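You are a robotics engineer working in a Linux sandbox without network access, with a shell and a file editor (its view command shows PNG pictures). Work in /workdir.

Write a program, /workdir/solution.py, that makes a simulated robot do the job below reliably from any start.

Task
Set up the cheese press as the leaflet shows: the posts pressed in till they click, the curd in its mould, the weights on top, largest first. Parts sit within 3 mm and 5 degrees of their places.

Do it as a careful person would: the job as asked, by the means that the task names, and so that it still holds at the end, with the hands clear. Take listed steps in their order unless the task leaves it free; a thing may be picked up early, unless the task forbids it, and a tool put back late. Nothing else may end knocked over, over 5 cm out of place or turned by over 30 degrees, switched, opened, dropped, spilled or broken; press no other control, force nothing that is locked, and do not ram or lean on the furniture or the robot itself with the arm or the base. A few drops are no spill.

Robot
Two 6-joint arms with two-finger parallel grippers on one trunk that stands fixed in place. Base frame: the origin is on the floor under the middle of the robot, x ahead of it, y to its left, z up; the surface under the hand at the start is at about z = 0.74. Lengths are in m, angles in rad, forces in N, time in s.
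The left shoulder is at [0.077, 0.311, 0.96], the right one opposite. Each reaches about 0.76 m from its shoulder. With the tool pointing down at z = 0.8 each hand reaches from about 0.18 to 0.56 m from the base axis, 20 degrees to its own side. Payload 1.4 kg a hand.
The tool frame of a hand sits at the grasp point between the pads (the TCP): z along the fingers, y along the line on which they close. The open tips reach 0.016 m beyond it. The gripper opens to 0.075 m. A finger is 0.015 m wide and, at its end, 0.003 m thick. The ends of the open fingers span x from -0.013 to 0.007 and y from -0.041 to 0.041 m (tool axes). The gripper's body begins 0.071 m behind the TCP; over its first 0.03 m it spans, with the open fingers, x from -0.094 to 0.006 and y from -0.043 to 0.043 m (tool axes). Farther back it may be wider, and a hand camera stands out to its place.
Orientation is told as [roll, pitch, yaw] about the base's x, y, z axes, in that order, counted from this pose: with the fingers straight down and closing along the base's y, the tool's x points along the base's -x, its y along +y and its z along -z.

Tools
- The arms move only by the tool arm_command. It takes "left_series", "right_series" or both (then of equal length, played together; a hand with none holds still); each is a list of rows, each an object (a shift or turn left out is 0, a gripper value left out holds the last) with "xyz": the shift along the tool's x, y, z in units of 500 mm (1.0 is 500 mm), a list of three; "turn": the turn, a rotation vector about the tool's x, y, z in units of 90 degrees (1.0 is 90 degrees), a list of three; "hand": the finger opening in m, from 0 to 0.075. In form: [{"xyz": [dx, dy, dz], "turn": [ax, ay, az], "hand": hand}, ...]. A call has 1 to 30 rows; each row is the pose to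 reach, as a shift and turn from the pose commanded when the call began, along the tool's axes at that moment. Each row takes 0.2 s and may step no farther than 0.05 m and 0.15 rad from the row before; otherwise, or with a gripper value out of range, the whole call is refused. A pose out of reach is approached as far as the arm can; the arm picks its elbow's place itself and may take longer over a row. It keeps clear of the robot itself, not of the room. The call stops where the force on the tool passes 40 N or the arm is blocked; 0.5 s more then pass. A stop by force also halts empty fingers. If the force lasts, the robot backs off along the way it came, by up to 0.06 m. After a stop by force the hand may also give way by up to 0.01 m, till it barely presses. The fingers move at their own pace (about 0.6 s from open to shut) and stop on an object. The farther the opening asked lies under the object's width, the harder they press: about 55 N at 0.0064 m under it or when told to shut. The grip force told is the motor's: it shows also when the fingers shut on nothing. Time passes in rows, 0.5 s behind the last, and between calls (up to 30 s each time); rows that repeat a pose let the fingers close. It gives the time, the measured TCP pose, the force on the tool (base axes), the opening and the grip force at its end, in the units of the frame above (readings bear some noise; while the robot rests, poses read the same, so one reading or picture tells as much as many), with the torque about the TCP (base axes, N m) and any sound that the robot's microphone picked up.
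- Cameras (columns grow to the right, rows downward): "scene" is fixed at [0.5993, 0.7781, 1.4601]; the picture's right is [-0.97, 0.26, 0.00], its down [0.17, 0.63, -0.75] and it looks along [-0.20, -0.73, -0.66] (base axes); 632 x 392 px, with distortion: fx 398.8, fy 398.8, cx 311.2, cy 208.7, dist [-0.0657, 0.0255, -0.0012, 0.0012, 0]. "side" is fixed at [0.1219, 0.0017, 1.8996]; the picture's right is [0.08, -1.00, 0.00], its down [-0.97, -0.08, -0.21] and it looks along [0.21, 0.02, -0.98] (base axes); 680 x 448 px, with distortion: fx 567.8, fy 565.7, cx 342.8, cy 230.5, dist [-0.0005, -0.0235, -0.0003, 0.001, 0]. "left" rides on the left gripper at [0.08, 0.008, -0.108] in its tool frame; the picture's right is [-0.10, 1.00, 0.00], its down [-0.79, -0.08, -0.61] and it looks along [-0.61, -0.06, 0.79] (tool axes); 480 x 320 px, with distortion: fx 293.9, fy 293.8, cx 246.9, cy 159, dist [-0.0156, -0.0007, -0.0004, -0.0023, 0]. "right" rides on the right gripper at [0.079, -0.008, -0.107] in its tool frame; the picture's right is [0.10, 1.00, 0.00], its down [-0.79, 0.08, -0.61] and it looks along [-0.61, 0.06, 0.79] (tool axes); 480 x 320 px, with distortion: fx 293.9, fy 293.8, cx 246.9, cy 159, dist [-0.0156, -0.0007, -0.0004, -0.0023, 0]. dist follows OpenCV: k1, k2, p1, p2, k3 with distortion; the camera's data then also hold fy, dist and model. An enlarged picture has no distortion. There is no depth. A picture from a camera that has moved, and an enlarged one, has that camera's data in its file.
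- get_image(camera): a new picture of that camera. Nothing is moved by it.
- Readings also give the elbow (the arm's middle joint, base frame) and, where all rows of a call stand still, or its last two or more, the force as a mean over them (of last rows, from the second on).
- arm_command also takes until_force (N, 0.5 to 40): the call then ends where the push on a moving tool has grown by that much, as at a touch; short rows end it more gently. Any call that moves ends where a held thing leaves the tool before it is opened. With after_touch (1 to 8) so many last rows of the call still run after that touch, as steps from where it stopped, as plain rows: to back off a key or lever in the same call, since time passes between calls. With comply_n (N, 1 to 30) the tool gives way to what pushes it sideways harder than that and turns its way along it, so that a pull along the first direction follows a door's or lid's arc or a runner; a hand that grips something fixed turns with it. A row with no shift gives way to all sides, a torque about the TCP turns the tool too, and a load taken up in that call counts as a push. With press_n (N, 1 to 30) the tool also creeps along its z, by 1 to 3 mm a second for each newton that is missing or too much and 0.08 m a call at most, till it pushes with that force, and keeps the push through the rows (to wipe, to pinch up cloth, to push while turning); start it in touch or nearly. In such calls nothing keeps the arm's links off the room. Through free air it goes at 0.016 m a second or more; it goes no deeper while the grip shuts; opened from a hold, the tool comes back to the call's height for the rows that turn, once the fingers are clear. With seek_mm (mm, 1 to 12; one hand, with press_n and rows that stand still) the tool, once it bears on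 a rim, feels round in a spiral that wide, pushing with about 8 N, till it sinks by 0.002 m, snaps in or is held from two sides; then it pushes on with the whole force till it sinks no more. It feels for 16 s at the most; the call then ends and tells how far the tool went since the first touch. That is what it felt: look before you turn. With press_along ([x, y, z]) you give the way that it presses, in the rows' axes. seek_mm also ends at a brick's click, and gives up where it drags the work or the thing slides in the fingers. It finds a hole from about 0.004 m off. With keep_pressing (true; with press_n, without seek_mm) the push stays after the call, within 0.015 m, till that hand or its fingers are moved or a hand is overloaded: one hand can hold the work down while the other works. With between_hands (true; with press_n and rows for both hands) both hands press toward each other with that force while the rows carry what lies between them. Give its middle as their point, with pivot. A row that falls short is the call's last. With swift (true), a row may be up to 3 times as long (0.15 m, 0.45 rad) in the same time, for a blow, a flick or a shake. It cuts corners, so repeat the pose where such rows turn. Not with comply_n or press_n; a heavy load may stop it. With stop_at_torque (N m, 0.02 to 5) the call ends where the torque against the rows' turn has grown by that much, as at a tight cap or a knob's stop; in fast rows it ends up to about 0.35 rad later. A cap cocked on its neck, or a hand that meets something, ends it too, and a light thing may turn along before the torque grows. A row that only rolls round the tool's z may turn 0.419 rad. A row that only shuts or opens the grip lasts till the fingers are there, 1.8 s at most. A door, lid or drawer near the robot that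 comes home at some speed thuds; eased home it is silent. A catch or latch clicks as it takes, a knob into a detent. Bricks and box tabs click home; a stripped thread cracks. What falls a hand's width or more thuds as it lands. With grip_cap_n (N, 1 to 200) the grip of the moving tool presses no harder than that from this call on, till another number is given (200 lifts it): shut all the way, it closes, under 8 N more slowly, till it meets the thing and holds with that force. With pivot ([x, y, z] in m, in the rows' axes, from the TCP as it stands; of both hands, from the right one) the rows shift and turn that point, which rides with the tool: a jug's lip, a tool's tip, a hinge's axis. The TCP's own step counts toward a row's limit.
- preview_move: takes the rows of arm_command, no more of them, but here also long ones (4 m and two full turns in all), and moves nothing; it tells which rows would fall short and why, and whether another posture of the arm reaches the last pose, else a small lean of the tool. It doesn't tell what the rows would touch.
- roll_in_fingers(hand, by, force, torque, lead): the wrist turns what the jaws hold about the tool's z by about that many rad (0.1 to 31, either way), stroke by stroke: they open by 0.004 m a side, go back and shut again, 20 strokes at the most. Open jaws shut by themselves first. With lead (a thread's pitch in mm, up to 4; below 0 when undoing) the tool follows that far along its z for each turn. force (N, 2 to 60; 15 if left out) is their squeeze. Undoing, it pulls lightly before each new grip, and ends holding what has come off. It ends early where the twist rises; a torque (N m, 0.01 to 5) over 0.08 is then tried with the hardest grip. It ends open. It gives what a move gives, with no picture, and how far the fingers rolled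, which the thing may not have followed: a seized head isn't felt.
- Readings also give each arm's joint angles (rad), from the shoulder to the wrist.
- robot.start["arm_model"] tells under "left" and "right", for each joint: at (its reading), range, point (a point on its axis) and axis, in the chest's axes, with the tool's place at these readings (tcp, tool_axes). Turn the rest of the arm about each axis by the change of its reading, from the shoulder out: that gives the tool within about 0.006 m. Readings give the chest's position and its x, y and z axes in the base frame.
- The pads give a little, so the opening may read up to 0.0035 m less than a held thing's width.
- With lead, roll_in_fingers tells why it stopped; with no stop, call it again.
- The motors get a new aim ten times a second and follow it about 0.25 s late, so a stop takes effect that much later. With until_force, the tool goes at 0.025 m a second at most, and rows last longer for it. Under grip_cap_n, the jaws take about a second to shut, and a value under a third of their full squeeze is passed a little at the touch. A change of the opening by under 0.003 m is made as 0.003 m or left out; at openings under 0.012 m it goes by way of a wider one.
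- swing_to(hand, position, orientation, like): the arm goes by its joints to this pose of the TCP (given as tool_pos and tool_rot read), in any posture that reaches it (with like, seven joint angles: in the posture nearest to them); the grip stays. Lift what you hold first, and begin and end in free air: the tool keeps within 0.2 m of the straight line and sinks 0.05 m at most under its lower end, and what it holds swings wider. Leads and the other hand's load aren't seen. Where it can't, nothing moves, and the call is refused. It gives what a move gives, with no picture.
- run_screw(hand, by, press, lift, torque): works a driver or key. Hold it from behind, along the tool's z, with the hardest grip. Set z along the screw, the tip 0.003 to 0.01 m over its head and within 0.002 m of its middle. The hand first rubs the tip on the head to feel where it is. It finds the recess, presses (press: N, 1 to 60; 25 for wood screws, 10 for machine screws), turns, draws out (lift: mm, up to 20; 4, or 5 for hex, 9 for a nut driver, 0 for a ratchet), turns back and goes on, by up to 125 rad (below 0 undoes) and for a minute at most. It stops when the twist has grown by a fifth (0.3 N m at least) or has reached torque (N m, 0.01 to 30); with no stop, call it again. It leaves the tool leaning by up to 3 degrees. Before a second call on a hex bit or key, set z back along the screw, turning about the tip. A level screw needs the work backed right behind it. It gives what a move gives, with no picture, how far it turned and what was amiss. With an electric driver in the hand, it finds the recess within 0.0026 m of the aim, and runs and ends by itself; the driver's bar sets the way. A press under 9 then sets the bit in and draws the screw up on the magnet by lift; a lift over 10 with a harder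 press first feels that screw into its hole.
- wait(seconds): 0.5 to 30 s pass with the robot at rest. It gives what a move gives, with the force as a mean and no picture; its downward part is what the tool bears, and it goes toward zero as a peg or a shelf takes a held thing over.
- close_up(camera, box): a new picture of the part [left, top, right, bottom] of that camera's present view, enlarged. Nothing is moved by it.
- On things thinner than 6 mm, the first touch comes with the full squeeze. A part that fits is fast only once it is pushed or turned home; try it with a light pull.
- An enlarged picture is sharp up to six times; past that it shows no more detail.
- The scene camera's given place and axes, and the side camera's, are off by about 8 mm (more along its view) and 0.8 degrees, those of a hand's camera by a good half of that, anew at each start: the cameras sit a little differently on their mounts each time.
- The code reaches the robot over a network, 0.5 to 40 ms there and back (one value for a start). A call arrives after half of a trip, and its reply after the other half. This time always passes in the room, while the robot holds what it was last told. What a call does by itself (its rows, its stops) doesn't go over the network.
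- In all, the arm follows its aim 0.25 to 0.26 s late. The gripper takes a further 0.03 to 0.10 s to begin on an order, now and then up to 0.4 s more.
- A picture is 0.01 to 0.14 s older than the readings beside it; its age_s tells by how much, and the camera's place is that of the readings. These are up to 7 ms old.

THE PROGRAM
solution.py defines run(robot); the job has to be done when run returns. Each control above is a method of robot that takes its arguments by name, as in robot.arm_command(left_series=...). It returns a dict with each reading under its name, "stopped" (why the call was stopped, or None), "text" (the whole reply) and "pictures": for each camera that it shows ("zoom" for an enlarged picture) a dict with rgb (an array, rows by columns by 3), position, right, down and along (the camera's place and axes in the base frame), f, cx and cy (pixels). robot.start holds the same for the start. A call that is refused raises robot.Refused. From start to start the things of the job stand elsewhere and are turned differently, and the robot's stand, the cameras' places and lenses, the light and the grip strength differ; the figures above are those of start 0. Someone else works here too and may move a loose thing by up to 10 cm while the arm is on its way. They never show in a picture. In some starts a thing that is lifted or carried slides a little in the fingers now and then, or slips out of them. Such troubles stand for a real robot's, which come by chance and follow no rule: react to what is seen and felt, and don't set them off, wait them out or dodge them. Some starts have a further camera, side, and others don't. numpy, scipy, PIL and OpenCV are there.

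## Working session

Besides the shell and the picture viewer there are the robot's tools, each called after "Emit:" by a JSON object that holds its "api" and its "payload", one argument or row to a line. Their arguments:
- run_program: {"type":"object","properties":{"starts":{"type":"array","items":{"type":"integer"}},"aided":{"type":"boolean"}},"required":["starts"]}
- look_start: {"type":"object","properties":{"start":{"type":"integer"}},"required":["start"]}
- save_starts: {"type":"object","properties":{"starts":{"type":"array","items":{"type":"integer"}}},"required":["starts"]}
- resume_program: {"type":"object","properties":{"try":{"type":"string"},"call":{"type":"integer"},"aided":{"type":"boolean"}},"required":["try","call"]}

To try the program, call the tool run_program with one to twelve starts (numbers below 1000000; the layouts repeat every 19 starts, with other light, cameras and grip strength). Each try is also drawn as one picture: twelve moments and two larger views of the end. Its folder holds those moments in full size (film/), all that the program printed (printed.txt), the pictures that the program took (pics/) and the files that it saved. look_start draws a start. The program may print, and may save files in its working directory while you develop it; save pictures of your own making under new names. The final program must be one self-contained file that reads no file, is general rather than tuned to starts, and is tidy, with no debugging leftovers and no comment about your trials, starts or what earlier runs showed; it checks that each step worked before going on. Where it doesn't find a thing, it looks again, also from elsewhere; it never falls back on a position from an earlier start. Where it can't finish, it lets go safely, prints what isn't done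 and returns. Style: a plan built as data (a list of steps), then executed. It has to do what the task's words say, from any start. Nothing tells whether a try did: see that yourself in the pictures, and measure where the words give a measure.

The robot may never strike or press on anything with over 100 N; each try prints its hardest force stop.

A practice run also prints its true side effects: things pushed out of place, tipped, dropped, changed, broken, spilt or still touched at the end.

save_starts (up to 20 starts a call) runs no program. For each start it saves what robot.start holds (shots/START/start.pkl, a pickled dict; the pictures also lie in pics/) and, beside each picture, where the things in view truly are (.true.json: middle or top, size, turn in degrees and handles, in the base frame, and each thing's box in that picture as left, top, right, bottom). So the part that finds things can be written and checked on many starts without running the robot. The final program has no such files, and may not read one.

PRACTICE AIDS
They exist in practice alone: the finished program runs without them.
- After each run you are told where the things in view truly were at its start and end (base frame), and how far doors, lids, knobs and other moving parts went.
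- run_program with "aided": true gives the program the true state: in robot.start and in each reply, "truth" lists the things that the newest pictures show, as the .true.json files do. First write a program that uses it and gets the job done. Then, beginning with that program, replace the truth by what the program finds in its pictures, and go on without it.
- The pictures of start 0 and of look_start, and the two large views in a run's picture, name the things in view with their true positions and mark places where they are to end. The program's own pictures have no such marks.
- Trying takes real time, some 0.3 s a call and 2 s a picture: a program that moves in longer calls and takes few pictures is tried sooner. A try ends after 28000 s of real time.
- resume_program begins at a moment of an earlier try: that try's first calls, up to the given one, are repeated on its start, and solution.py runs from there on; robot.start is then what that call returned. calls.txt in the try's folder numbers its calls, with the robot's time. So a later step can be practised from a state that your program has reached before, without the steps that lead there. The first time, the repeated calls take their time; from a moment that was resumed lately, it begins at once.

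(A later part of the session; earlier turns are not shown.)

```bash
cd /workdir; ls; wc -l src/*.py; cat build.py; cat src/a_head.py src/b_shapes.py src/c_parts.py
```

```text
build.py
cal.pkl
core.py
dev.py
devlog.py
exp1.py
exp2.py
fake.py
fits.pkl
kin.py
lay.py
mont.py
old
pics
replay.py
runs
shots
solution.py
src
start0
t1.py
tcal.py
tcal2.py
tcol.py
tcov.py
tfind.py
tfing.py
tjoint.py
tk.py
tl.py
tlag.py
tools_layout.py
tplan.py
v
vis.py
  103 src/a_head.py
  194 src/b_shapes.py
   67 src/c_parts.py
   55 src/d_kinematics.py
  191 src/e_vision.py
  158 src/f_arm.py
  201 src/g_find.py
   77 src/h_calibrate.py
  199 src/i_plan.py
  467 src/j_job.py
 1712 total
import glob,sys
parts=sorted(glob.glob('/workdir/src/[a-y]_*.py'))
text=''.join(open(p).read() for p in parts)
open('/workdir/core.py','w').write(text.rstrip()+'\n')
for extra in sys.argv[1:]: text+='\n\n'+open(extra).read()
open('/workdir/solution.py','w').write(text.rstrip()+'\n')
"""Set up the cheese press in the order that its leaflet shows.

Each arm first calibrates its joints and its camera on the press's base. The
parts are found by fitting their outlines to the hand cameras' pictures. One
hand then brings a part to its seat while the other watches from the side.
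Lengths are in metres and angles in radians; shapes are written in millimetres.
"""
import copy
import itertools
from contextlib import contextmanager
from dataclasses import dataclass
from functools import lru_cache
from operator import itemgetter

import cv2
import numpy as np
from scipy.optimize import least_squares
from scipy.spatial import ConvexHull
from scipy.spatial.transform import Rotation

MM = 1e-3
DEG = np.pi / 180
X, Y, Z = np.eye(3)
by_score = itemgetter(0)


class Trouble(Exception):
    """A step did not go as it should."""


class NotFound(Trouble):
    """A part is nowhere on the table."""


class Stopped(Trouble):
    """An arm met too much force."""


# ---------------------------------------------------------------- poses

def turn(vector):
    """The rotation matrix of a rotation vector, or of each of many."""
    vector = np.asarray(vector, float)
    if vector.ndim == 1:
        return cv2.Rodrigues(vector)[0]
    return Rotation.from_rotvec(vector.reshape(-1, 3)).as_matrix().reshape(vector.shape + (3,))


def about(axis, angle):
    return turn(np.multiply.outer(angle, axis))


def pose(place=(0, 0, 0), axes=np.eye(3)):
    place, axes = np.asarray(place, float), np.asarray(axes, float)
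    T = np.zeros(np.broadcast_shapes(place.shape[:-1], axes.shape[:-2]) + (4, 4))
    T[..., :3, :3], T[..., :3, 3], T[..., 3, 3] = axes, place, 1
    return T


inv = np.linalg.inv


def apply(T, points):
    points = np.asarray(points, float)
    if T.ndim == 2:
        return points @ T[:3, :3].T + T[:3, 3]
    return points @ np.swapaxes(T[..., :3, :3], -1, -2) + T[..., None, :3, 3]


def raised(T, height):
    return pose(np.multiply.outer(height, Z)) @ T


def nudged(T, change):
    """T shifted by change[:3] and turned about its own origin by change[3:]."""
    return pose(T[:3, 3] + change[:3], turn(change[3:]) @ T[:3, :3])


def gap(T, origin):
    """The change that nudges origin to T."""
    turned = Rotation.from_matrix(T[:3, :3] @ origin[:3, :3].T).as_rotvec()
    return np.r_[T[:3, 3] - origin[:3, 3], turned]


def norm(vectors):
    return np.linalg.norm(vectors, axis=-1)


def swing(start, end):
    """The least rotation that takes one unit vector to another."""
    axis = np.cross(start, end)
    return turn(axis / (norm(axis) + 1e-12) * np.arctan2(norm(axis), start @ end))


def lean(T):
    return np.arccos(np.clip(T[2, 2], -1, 1))


def spread(shift, angle):
    """Six standard deviations from millimetres and degrees, each one number or three."""
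    return np.r_[np.ones(3) * shift * MM, np.ones(3) * angle * DEG]


# ---------------------------------------------------------------- shapes
# Each shape gives its edges as seen from an eye (points and tangents), tells
# which points it hides from an eye, and how far points are from its surface.

def circle(radius, height, count, centre=(0, 0)):
    angle = (np.arange(count) + 0.5) * 2 * np.pi / count
    outward = np.c_[np.cos(angle), np.sin(angle), np.zeros(count)]
    return outward * radius + [*centre, height], outward


def line(start, end, step):
    count = max(1, round(norm(end - start) / step))
    along = (np.arange(count)[:, None] + 0.5) / count
    return start + along * (end - start), np.tile((end - start) / norm(end - start), (count, 1))


def joined(edges):
    edges = list(edges) or [(np.zeros((0, 3)), np.zeros((0, 3)))]
    return [np.concatenate(column) for column in zip(*edges)]


class Convex:
    """The hull of some corners."""

    def __init__(self, corners):
        self.corners = np.array(corners, float) * MM
        faces = np.unique(ConvexHull(self.corners).equations.round(7), axis=0)
        self.normals, self.offsets = faces[:, :3], faces[:, 3]
        self.middle = (self.corners.min(0) + self.corners.max(0)) / 2
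        self.size = norm(self.corners - self.middle).max()

    def hides(self, points, eye, margin):
        near = points @ self.normals.T + self.offsets - margin
        far = self.normals @ eye + self.offsets - margin
        with np.errstate(divide='ignore', invalid='ignore'):
            crossing = near / (near - far)
        enters = np.where((near > 0) & (far <= 0), crossing, 0).max(1)
        leaves = np.where((near <= 0) & (far > 0), crossing, 1).min(1)
        return (enters < leaves) & ~((near > 0) & (far > 0)).any(1)

    def distance(self, points):
        return (points @ self.normals.T + self.offsets).max(-1)


def box(x, y, z):
    return Convex(list(itertools.product(x, y, z)))


class Slab(Convex):
    """A flat block with round holes (x, y, radius) in its top."""

    def __init__(self, length, width, height, holes=()):
        super().__init__(list(itertools.product((-length / 2, length / 2), (-width / 2, width / 2), (0, height))))
        self.holes = np.reshape(holes, (-1, 3)) * MM
        self.height = height * MM
        self.rim = np.array([(1, 1, 1), (-1, 1, 1), (-1, -1, 1), (1, -1, 1)]) * [length / 2, width / 2, height] * MM
        rim = joined(self.sides(15 * MM))[0]
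        self.skin = np.vstack([rim, rim * [1, 1, 0], rim * [0.5, 0.5, 0]])

    def sides(self, step):
        return [line(a, b, step) for a, b in zip(self.rim, np.roll(self.rim, 1, axis=0))]

    def edges(self, eye, step):
        found = self.sides(1.5 * step)
        for x, y, radius in self.holes:
            points, outward = circle(radius, self.height, max(20, int(2 * np.pi * radius / step)), (x, y))
            found.append((points, np.cross(Z, outward)))
        return joined(found)

    def distance(self, points):
        beyond = np.abs(points - self.middle) - (self.rim[0] - self.middle)
        return norm(np.maximum(beyond, 0)) + np.minimum(beyond.max(-1), 0)


class Lathe:
    """A round body. Its profile (radius, height) runs from the underside outward, up and back in;
    the corners numbered in creases show as lines even where they are not on the silhouette."""

    def __init__(self, profile, creases=()):
        self.profile, self.creases = np.array(profile, float) * MM, creases
        steps = np.diff(self.profile, axis=0)
        self.lengths = norm(steps)
        self.runs = steps / self.lengths[:, None]
        self.normals = self.runs[:, ::-1] * [1, -1]
        self.radius, self.height = self.profile.max(0)
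        self.middle, self.size = Z * self.height / 2, np.hypot(self.radius, self.height / 2)
        levels = np.linspace(0, self.height, 2 + int(self.height / 0.02))
        self.skin = np.vstack([circle(self.radius, level, 4 + int(self.radius / 0.003))[0] for level in levels])

    def edges(self, eye, step):
        found = []
        for i, (radius, height) in list(enumerate(self.profile))[1:-1]:
            points, outward = circle(radius, height, max(16, int(2 * np.pi * radius / step)))
            before, after = (n[0] * (outward @ eye - radius) + n[1] * (eye[2] - height) > 0
                             for n in self.normals[i - 1:i + 1])
            convex = self.runs[i - 1] @ self.normals[i] > 0
            shown = ((before != after) & convex) | (before & after & (i in self.creases))
            found.append((points[shown], np.cross(Z, outward[shown])))
        for start, end, normal in zip(self.profile, self.profile[1:], self.normals):
            if normal[0] < 0.2 or norm(end - start) < step / 2:
                continue
            cosine = (start[0] - normal[1] * (eye[2] - start[1]) / normal[0]) / (norm(eye[:2]) + 1e-9)
            if abs(cosine) < 1:
                for angle in np.arctan2(eye[1], eye[0]) + np.array([-1, 1]) * np.arccos(cosine):
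                    plane = np.array([[np.cos(angle), np.sin(angle), 0], Z])
                    found.append(line(start @ plane, end @ plane, step))
        return joined(found)

    def hides(self, points, eye, margin):
        depth = norm(eye - points)[:, None]
        way = (eye - points) / depth
        start = self.profile[:-1] + self.normals * margin
        flat = np.abs(self.normals[:, 0]) < 1e-6
        slope = -self.normals[:, 1] / np.where(flat, 1, self.normals[:, 0])
        pp, pw, ww = ((a[:, :2] * b[:, :2]).sum(1)[:, None] for a, b in ((points, points), (points, way), (way, way)))
        r0, r1 = start[:, 0] + slope * (points[:, 2:] - start[:, 1]), slope * way[:, 2:]
        a, b, c = ww - r1 * r1, pw - r0 * r1, pp - r0 * r0
        hidden = np.zeros(len(points), bool)
        with np.errstate(divide='ignore', invalid='ignore'):
            for sign in (-1, 1):
                t = np.where(flat, (start[:, 1] - points[:, 2:]) / way[:, 2:], (sign * np.sqrt(b * b - a * c) - b) / a)
                radius = np.sqrt(pp + 2 * t * pw + t * t * ww) - start[:, 0]
                height = points[:, 2:] + t * way[:, 2:] - start[:, 1]
                along = radius * self.runs[:, 0] + height * self.runs[:, 1]
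                off = radius * self.normals[:, 0] + height * self.normals[:, 1]
                within = (along > -margin) & (along < self.lengths + margin) & (np.abs(off) < 1e-5)
                hidden |= (within & (t > 0.4 * MM) & (t < depth)).any(1)
        return hidden

    def distance(self, points):
        radius, height = norm(points[..., :2]), points[..., 2]
        least, inside = np.inf, False
        for (r, z), (dr, dz), length in zip(self.profile, self.runs, self.lengths):
            along = np.clip((radius - r) * dr + (height - z) * dz, 0, length)
            least = np.minimum(least, np.hypot(radius - r - along * dr, height - z - along * dz))
            if dz:
                inside = inside ^ (((z > height) != (z + length * dz > height)) & (radius < r + (height - z) * dr / dz))
        return np.where(inside, -least, least)


class Wire:
    """Bare edges that hide nothing."""

    def __init__(self, *lines):
        self.lines = [np.array(points, float) * MM for points in lines]
        self.middle = np.vstack(self.lines).mean(0)

    def edges(self, eye, step):
        return joined(line(a, b, step) for points in self.lines for a, b in zip(points, points[1:]))

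    def hides(self, points, eye, margin):
        return np.zeros(len(points), bool)


class Group:
    """Shapes fixed to each other, each given with its offset."""

    def __init__(self, *members):
        self.members = [(shape, np.array(offset, float) * MM) for shape, offset in members]
        balls = np.array([(*(shape.middle + offset), shape.size) for shape, offset in self.members])
        self.middle = balls[:, :3].mean(0)
        self.size = (norm(balls[:, :3] - self.middle) + balls[:, 3]).max()

    @property
    def skin(self):
        return np.vstack([shape.skin + offset for shape, offset in self.members])

    def edges(self, eye, step):
        found = [(shape.edges(eye - offset, step), offset) for shape, offset in self.members]
        return joined((points + offset, tangents) for (points, tangents), offset in found)

    def hides(self, points, eye, margin):
        return np.any([shape.hides(points - offset, eye - offset, margin) for shape, offset in self.members], axis=0)

    def distance(self, points):
        return np.min([shape.distance(points - offset) for shape, offset in self.members], axis=0)


@dataclass(eq=False)
class Thing:
    """A shape at a pose. The origin of a part is the middle of its foot."""
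    shape: object
    pose: np.ndarray
    name: str = ''

    @property
    def place(self):
        return self.pose[:3, 3]

    @property
    def middle(self):
        return apply(self.pose, self.shape.middle)


# ---------------------------------------------------------------- the press and the hand

def bored(radius, height, bore):
    """A ring with chamfered edges."""
    return Lathe([(bore, 2), (10, 0), (radius - 0.8, 0), (radius, 0.8), (radius, height - 0.8),
                  (radius - 0.8, height), (10, height), (bore, height - 2), (bore, 2)], creases=(5, 7))


TABLE, BOARD = 0.74, 0.749
HOLES = [(x, y) for x in (-82, 82) for y in (-52, 52)]
RACK_HOLES = [(0, y) for y in (-90, -30, 30, 90)]

BASE = Slab(210, 150, 35, [(0, 0, 49)] + [(x, y, 6.7) for x, y in HOLES])
DISH = Lathe([(0, 0), (46.5, 0), (47.5, 1), (47.5, 22), (45, 22), (45, 4), (34.5, 4), (34.5, 10), (32.4, 10),
              (30.25, 4), (0, 4)], creases=(3, 4, 7, 8))
MOULD = Lathe([(0, 0), (29.5, 0), (29.5, 56), (27.9, 56), (27.9, 2), (0, 2)], creases=(2, 3))
CURD = Lathe([(0, 0), (22.5, 0), (24.5, 4), (25, 12), (25, 25), (24.5, 33), (22.5, 37), (0, 37)], creases=(6,))
FOLLOWER = Lathe([(0, 0), (25.5, 0), (25.5, 8), (8, 8), (8, 23), (6, 27), (0, 27)], creases=(2, 5))
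PUSHER = bored(20, 32, 8.7)
POST = Lathe([(0, 0), (5, 0), (6.3, 3), (6.3, 24.9), (7, 25), (7, 127), (5.8, 134), (3.5, 139), (0, 139)], creases=(7,))
PEG = Lathe([(0, 0), (7, 0), (7, 78), (4.5, 86), (0, 86)], creases=(3,))
PLATE = Group((Slab(200, 140, 14, [(x, y, 8.5) for x, y in HOLES]), (0, 0, 0)), (PEG, (0, 0, 14)))
LARGE, MIDDLE, SMALL = (bored(radius, 26.3, 7.9) for radius in (29, 25, 21))
RACK = Slab(30, 220, 22)

# Colours as a picture's tones give them: green, log(red / green), log(blue / green); and how far each may be off.
BLACK = (135, 0, 0), (35, 0.05, 0.05)
COLOURS = {DISH: ((115, -0.3, 0.24), (35, 0.13, 0.1)), MOULD: ((205, 0, -0.01), (45, 0.05, 0.05)),
           CURD: ((240, 0.02, -0.13), (35, 0.05, 0.05)), FOLLOWER: ((245, 0, -0.01), (35, 0.05, 0.05)),
           PUSHER: ((145, 0.11, -0.08), (25, 0.06, 0.05)), LARGE: BLACK, MIDDLE: BLACK, SMALL: BLACK}

PLATFORM = Thing(box((-100, 170), (-435, 435), (790, 855)), np.eye(4))

# A finger's cross-sections in the tool frame: z, the x of its far edge, its thickness. Its near face is at x = 7.
FINGER = [(16, -7, 2.3), (6, -13, 3.6), (-5, -22, 5.6), (-15, -31, 7.9), (-25, -41, 12.1), (-35, -51, 16.3),
          (-46, -64, 20), (-56, -90, 23), (-68, -92, 23)]

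# The edges of the open fingers that their own camera sees against the room.
OPEN_FINGERS = Wire(*(line for side in (-1, 1) for line in (
    [(7, side * (37.5 + out), z) for z, out in ((12, 2.5), (8, 3.5), (2, 4.6), (-12, 7.1), (-19, 9.6), (-35, 16.3))],
    [(x, side * 37.5, z) for x, z in ((-6.4, 9), (-9.9, 5), (-14.6, 0), (-18.7, -6), (-27.7, -20))])))


@lru_cache(maxsize=None)
def hand_shape(opening_mm):
    pieces = [box((-94, 6), (-50, 50), (-101, -71)), box((-78, -10), (-32, 32), (-200, -101)),
              box((-10, 60), (-8, 8), (-124, -114))]
    for side, (first, last) in itertools.product((-1, 1), ((0, 3), (2, 6), (5, 9))):
        pieces.append(Convex([(x, side * (opening_mm / 2 + out), z) for z, far, thickness in FINGER[first:last]
                              for x, out in ((7, 0), (7, thickness), (far, 0), (far, thickness))]))
    return Group(*((piece, (0, 0, 0)) for piece in pieces))


@lru_cache(maxsize=None)
def hand_balls(opening_mm):
    """Balls (x, y, z, radius) that fill the fingers, the gripper's body, the wrist and, last, the camera."""
    balls = []
    for side, (z, far, thickness) in itertools.product((-1, 1), FINGER):
        radius = thickness / 2
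        for x in np.linspace(far + radius, 7 - radius, 2 + int((7 - far) / (thickness + 8))):
            balls.append((x, side * (opening_mm / 2 + radius), min(z, 16 - radius), radius))
    balls += [(x, y, -86, 15) for x in np.linspace(-79, -7, 5) for y in np.linspace(-36, 36, 5)]
    balls += [(-44, 0, z, 40) for z in (-125, -165)]
    balls += [(x, 0, -118, 10) for x in (5, 25, 45, 65)] + [(86, 0, -114, 22)]
    return np.array(balls) * MM
```

```bash
cd /workdir; cat src/d_kinematics.py src/e_vision.py
```

```text
# ---------------------------------------------------------------- kinematics
# Joint angles: swivel, shoulder, elbow, wrist pitch, wrist yaw, roll.

SHOULDER_OFFSET, UPPER_ARM, FOREARM, WRIST_LINK = 0.02, 0.264, 0.25224, 0.074
FOREARM_BEND = 0.24017
WRIST_TO_TCP = np.array([0.044, 0, 0.1663])
FINGERS_DOWN = np.diag([-1.0, 1, -1])
JOINT_RANGE = np.array([(-2.5, 2.5), (-1.53, 2.05), (0.45, 3.05), (-1.535, 1.535), (-1.535, 1.535), (-2.059, 2.059)])
STIFFNESS = np.array([80, 110, 110, 50, 30, 20])  # N m / rad


def forward(axis, q):
    """The tool's pose and the places of shoulder, elbow, forearm's end and wrist, for an arm on this swivel axis."""
    swivel, shoulder, elbow, wrist, yaw, roll = np.moveaxis(q, -1, 0)
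    pitch = shoulder + elbow + wrist - np.pi
    outward = np.stack([np.cos(swivel), np.sin(swivel), 0 * swivel], -1)
    chain = [axis + SHOULDER_OFFSET * outward]
    for length, angle in ((UPPER_ARM, shoulder), (FOREARM, shoulder + elbow - FOREARM_BEND), (-WRIST_LINK, pitch)):
        chain.append(chain[-1] + length * (np.sin(angle)[..., None] * outward + np.cos(angle)[..., None] * Z))
    axes = about(Z, swivel) @ about(Y, pitch) @ about(X, yaw) @ about(Z, roll) @ FINGERS_DOWN
    return pose(chain[-1] + axes @ WRIST_TO_TCP, axes), np.stack(chain, -2)


def backward(axis, T):
    """The joint angles for a pose of the tool. The elbow is straight where the pose is too far."""
    wrist = T[..., :3, 3] - T[..., :3, :3] @ WRIST_TO_TCP - axis
    swivel = np.arctan2(wrist[..., 1], wrist[..., 0])
    M = about(Z, -swivel) @ T[..., :3, :3] @ FINGERS_DOWN
    pitch = np.arctan2(M[..., 0, 2], M[..., 2, 2])
    out = norm(wrist[..., :2]) - SHOULDER_OFFSET + WRIST_LINK * np.sin(pitch)
    up = wrist[..., 2] + WRIST_LINK * np.cos(pitch)
    bend = np.arccos(np.clip((out ** 2 + up ** 2 - UPPER_ARM ** 2 - FOREARM ** 2) / (2 * UPPER_ARM * FOREARM), -1, 1))
    shoulder = np.arctan2(out, up) - np.arctan2(FOREARM * np.sin(bend), UPPER_ARM + FOREARM * np.cos(bend))
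    elbow = bend + FOREARM_BEND
    return np.stack([swivel, shoulder, elbow, pitch + np.pi - shoulder - elbow,
                     -np.arcsin(np.clip(M[..., 1, 2], -1, 1)), np.arctan2(M[..., 1, 0], M[..., 1, 1])], -1)


def jacobian(axis, q):
    """How the tool shifts and turns with each joint, as columns."""
    here = forward(axis, q)[0]
    return np.array([gap(there, here) for there in forward(axis, q + 1e-4 * np.eye(6))[0]]).T / 1e-4


def pointing(heading, tilt):
    """The tool's axes with the fingers tilted from straight down toward a heading."""
    return about(Z, heading) @ about(Y, -tilt) @ FINGERS_DOWN


def sagged(q, errors):
    """The true joint angles at these readings; errors holds six offsets and the wrist's give under the hand."""
    pitch = q[..., 1:4].sum(-1) - np.pi
    return q + errors[:6] - np.multiply.outer(np.sin(pitch) * errors[6], np.eye(6)[3])


# ---------------------------------------------------------------- fitting outlines to pictures

class View:
    """An undistorted picture with the pose of its camera, and the hand that carries the camera."""

    def __init__(self, picture):
        self.rgb = picture['rgb']
        self.focal, self.centre = picture['f'], np.array([picture['cx'], picture['cy']])
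        axes = Rotation.from_matrix(np.c_[picture['right'], picture['down'], picture['along']]).as_matrix()
        self.pose = pose(picture['position'], axes)
        self.tones = cv2.GaussianBlur(np.sqrt(self.rgb.astype(np.float32) + 8) * 16, (0, 0), 0.8)
        self.joints = self.hand = self.mount = None

    @property
    def place(self):
        return self.pose[:3, 3]

    def project(self, points):
        local = apply(inv(self.pose), points)
        return local[..., :2] / np.maximum(local[..., 2:], 1e-3) * self.focal + self.centre

    def scale(self, point):
        """Pixels to a metre at a point."""
        return self.focal / max((point - self.place) @ self.pose[:3, 2], 0.03)

    def on_level(self, pixels, height):
        rays = np.c_[(pixels - self.centre) / self.focal, np.ones(len(pixels))] @ self.pose[:3, :3].T
        return self.place + rays * (height - self.place[2]) / np.minimum(rays[:, 2:], -0.05)

    def sample(self, image, pixels):
        pixels = pixels.astype(np.float32)
        return cv2.remap(image, pixels[..., 0], pixels[..., 1], cv2.INTER_LINEAR, borderMode=cv2.BORDER_REPLICATE)

    def sees(self, points, others=()):
        pixels = self.project(points)
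        seen = ((pixels > 4) & (pixels < np.array(self.rgb.shape[1::-1]) - 5)).all(1)
        blocks = [(thing, 0.7 * MM) for thing in others]
        if self.hand:
            blocks.append((Thing(self.hand, self.pose @ inv(self.mount)), 1.5 * MM))
        return seen & unhidden(points, self.place, blocks, seen)


def unhidden(points, eye, blocks, asked):
    """Which of the points asked for are behind none of the blocks: things, each grown by a margin."""
    free = asked.copy()
    way = points - eye
    for thing, margin in blocks:
        towards = thing.middle - eye
        nearest = way * np.clip(way @ towards / (way * way).sum(1), 0, 1)[:, None]
        close = np.flatnonzero(free & (norm(nearest - towards) < thing.shape.size + margin))
        if len(close):
            back = inv(thing.pose)
            free[close] = ~thing.shape.hides(apply(back, points[close]), apply(back, eye), margin)
    return free


def outline(thing, view, others=()):
    """Points on a thing's visible edges (in its own frame), their pixels, and the edges' normals in the picture."""
    eye = apply(inv(thing.pose), view.place)
    points, tangents = thing.shape.edges(eye, 6 / view.scale(thing.middle))
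    shown = view.sees(apply(thing.pose, points), [other for other in others if other is not thing])
    shown[shown] = ~thing.shape.hides(points[shown], eye, -0.1 * MM)
    points, tangents = points[shown], tangents[shown]
    pixels = view.project(apply(thing.pose, points))
    along = view.project(apply(thing.pose, points + 0.1 * MM * tangents)) - pixels
    return points, pixels, along[:, ::-1] * [-1, 1] / (norm(along)[:, None] + 1e-12)


def crossings(view, pixels, normals, reach):
    """Along each normal, the offsets and strengths of the picture's edges that run across it."""
    offsets = np.arange(-reach - 2, reach + 3)
    across = pixels[:, None] + offsets[:, None] * normals[:, None]
    left, middle, right = (view.sample(view.tones, across + side * normals[:, None, ::-1] * [1, -1])
                           for side in (-1.5, 0, 1.5))
    mean = (left + middle + right) / 3
    slope = norm(mean[:, 2:] - mean[:, :-2]) / 2
    before, at, after = slope[:, :-2], slope[:, 1:-1], slope[:, 2:]
    strength = at - norm(left - right)[:, 2:-2] / 3
    peak = (at >= before) & (at > after) & (strength > 0.8)
    exact = offsets[2:-2] + peak * 0.5 * (before - after) / np.minimum(before - 2 * at + after, -1e-6)
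    return exact, strength * peak


@dataclass
class Freedom:
    """Things and views that may move together, by about sigma along and round the axes of a frame."""
    members: list
    frame: np.ndarray
    sigma: np.ndarray


@dataclass
class Match:
    found: dict              # for each thing and view, the edge points that were found and that were looked for
    information: np.ndarray  # the inverse covariance of the freedoms

    def count(self, thing, views=None):
        counts = [count for (t, view), count in self.found.items() if t is thing and (not views or view in views)]
        return np.sum(counts + [(0, 0)], axis=0)

    def quality(self, thing, views=None):
        found, sought = self.count(thing, views)
        return found / (sought + 5)


def fit(things, views, freedoms, others=(), reach=5 * MM):
    """Move the members of the freedoms till the things' outlines lie on the edges in the views."""
    others = set(things) | set(others)
    weights = np.concatenate([freedom.sigma for freedom in freedoms]) ** -2.0
    moved = np.zeros(len(weights))
    widths = [reach]
    while widths[-1] > 0.35 * MM:
        widths.append(widths[-1] / 1.6)
    for width in widths:
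        traces = []
        for thing, view in itertools.product(things, views):
            points, pixels, normals = outline(thing, view, others)
            if len(points):
                blur = max(1.2, width * view.scale(thing.middle))
                traces.append((thing, view, points, pixels, normals, blur,
                               *crossings(view, pixels, normals, int(2 * blur + 2))))
        for _ in range(3):
            information, pull, found = np.diag(weights), -weights * moved, {}
            for thing, view, points, pixels, normals, blur, offsets, strengths in traces:
                world = apply(thing.pose, points)
                local = apply(inv(view.pose), world)
                misses = offsets - ((view.project(world) - pixels) * normals).sum(1)[:, None]
                best = (strengths / (strengths + 6) * np.exp(-0.5 * (misses / blur) ** 2)).argmax(1)
                miss, strength = (values[np.arange(len(best)), best] for values in (misses, strengths))
                trust = strength / (strength + 4) * np.clip(1 - (miss / 2 / blur) ** 2, 0, 1) ** 2 / blur ** 2
                shift = np.c_[normals, -(normals * local[:, :2]).sum(1) / local[:, 2]] * view.focal / local[:, 2:]
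                shift = shift @ view.pose[:3, :3].T
                slopes = np.zeros((len(points), len(freedoms), 6))
                for i, freedom in enumerate(freedoms):
                    sign = (thing in freedom.members) - (view in freedom.members)
                    if sign:
                        axes, origin = freedom.frame[:3, :3], freedom.frame[:3, 3]
                        slopes[:, i] = sign * np.c_[shift @ axes, np.cross(world - origin, shift) @ axes]
                slopes = slopes.reshape(len(points), -1)
                information += slopes.T @ (slopes * trust[:, None])
                pull += slopes.T @ (trust * miss)
                found[thing, view] = ((np.abs(miss) < 1.1 * blur) & (strength > 1.2)).sum(), len(points)
            change = np.linalg.solve(information, pull)
            moved += change
            for freedom, step in zip(freedoms, change.reshape(-1, 6)):
                motion = freedom.frame @ pose(step[:3], turn(step[3:])) @ inv(freedom.frame)
                freedom.frame = motion @ freedom.frame
                for member in freedom.members:
                    member.pose = motion @ member.pose
    return Match(found, information)


def loose(thing, shift, angle):
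    """The freedom of one thing about its middle, along the room's axes."""
    return Freedom([thing], pose(thing.middle), spread(shift, angle))


def slide(thing, view, others=(), reach=15 * MM):
    """The shift across a view, within reach, that lays a thing's outline best on the picture's edges."""
    points, pixels, normals = outline(thing, view, others)
    if len(points) < 10:
        return np.zeros(3)
    scale = view.scale(thing.middle)
    step = max(1.5, reach * scale / 14)
    steps = np.arange(-reach * scale // step, reach * scale // step + 1) * step
    shifts = np.stack(np.meshgrid(steps, steps), -1).reshape(-1, 2)
    smooth = cv2.GaussianBlur(view.tones, (0, 0), 0.6 * step)
    gx, gy = (view.sample(cv2.Sobel(smooth, -1, *order, scale=step / 16), pixels[:, None] + shifts)
              for order in ((1, 0), (0, 1)))
    nx, ny = normals.T[..., None, None]
    strength = np.maximum(norm(gx * nx + gy * ny) - 2 * norm(gx * ny - gy * nx), 0)
    score = (strength / (strength + 3)).mean(0) * (1 - 0.1 * (norm(shifts) / (reach * scale)) ** 2)
    return view.pose[:3, :2] @ shifts[score.argmax()] / scale


def along_axis(thing, views, others, offsets):
    """Of some shifts along a thing's own axis, the one that lays its outline best on the pictures' edges."""
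    others = [other for other in others if other is not thing]

    def support(offset):
        moved, total = Thing(thing.shape, thing.pose @ pose(Z * offset)), 0
        for view in views:
            points, pixels, normals = outline(moved, view, others)
            if len(points):
                strengths = crossings(view, pixels, normals, round(max(1.5, MM * view.scale(moved.middle))))[1].max(1)
                total += (strengths / (strengths + 3) - 0.35).sum()
        return total

    return max(offsets, key=support)
```

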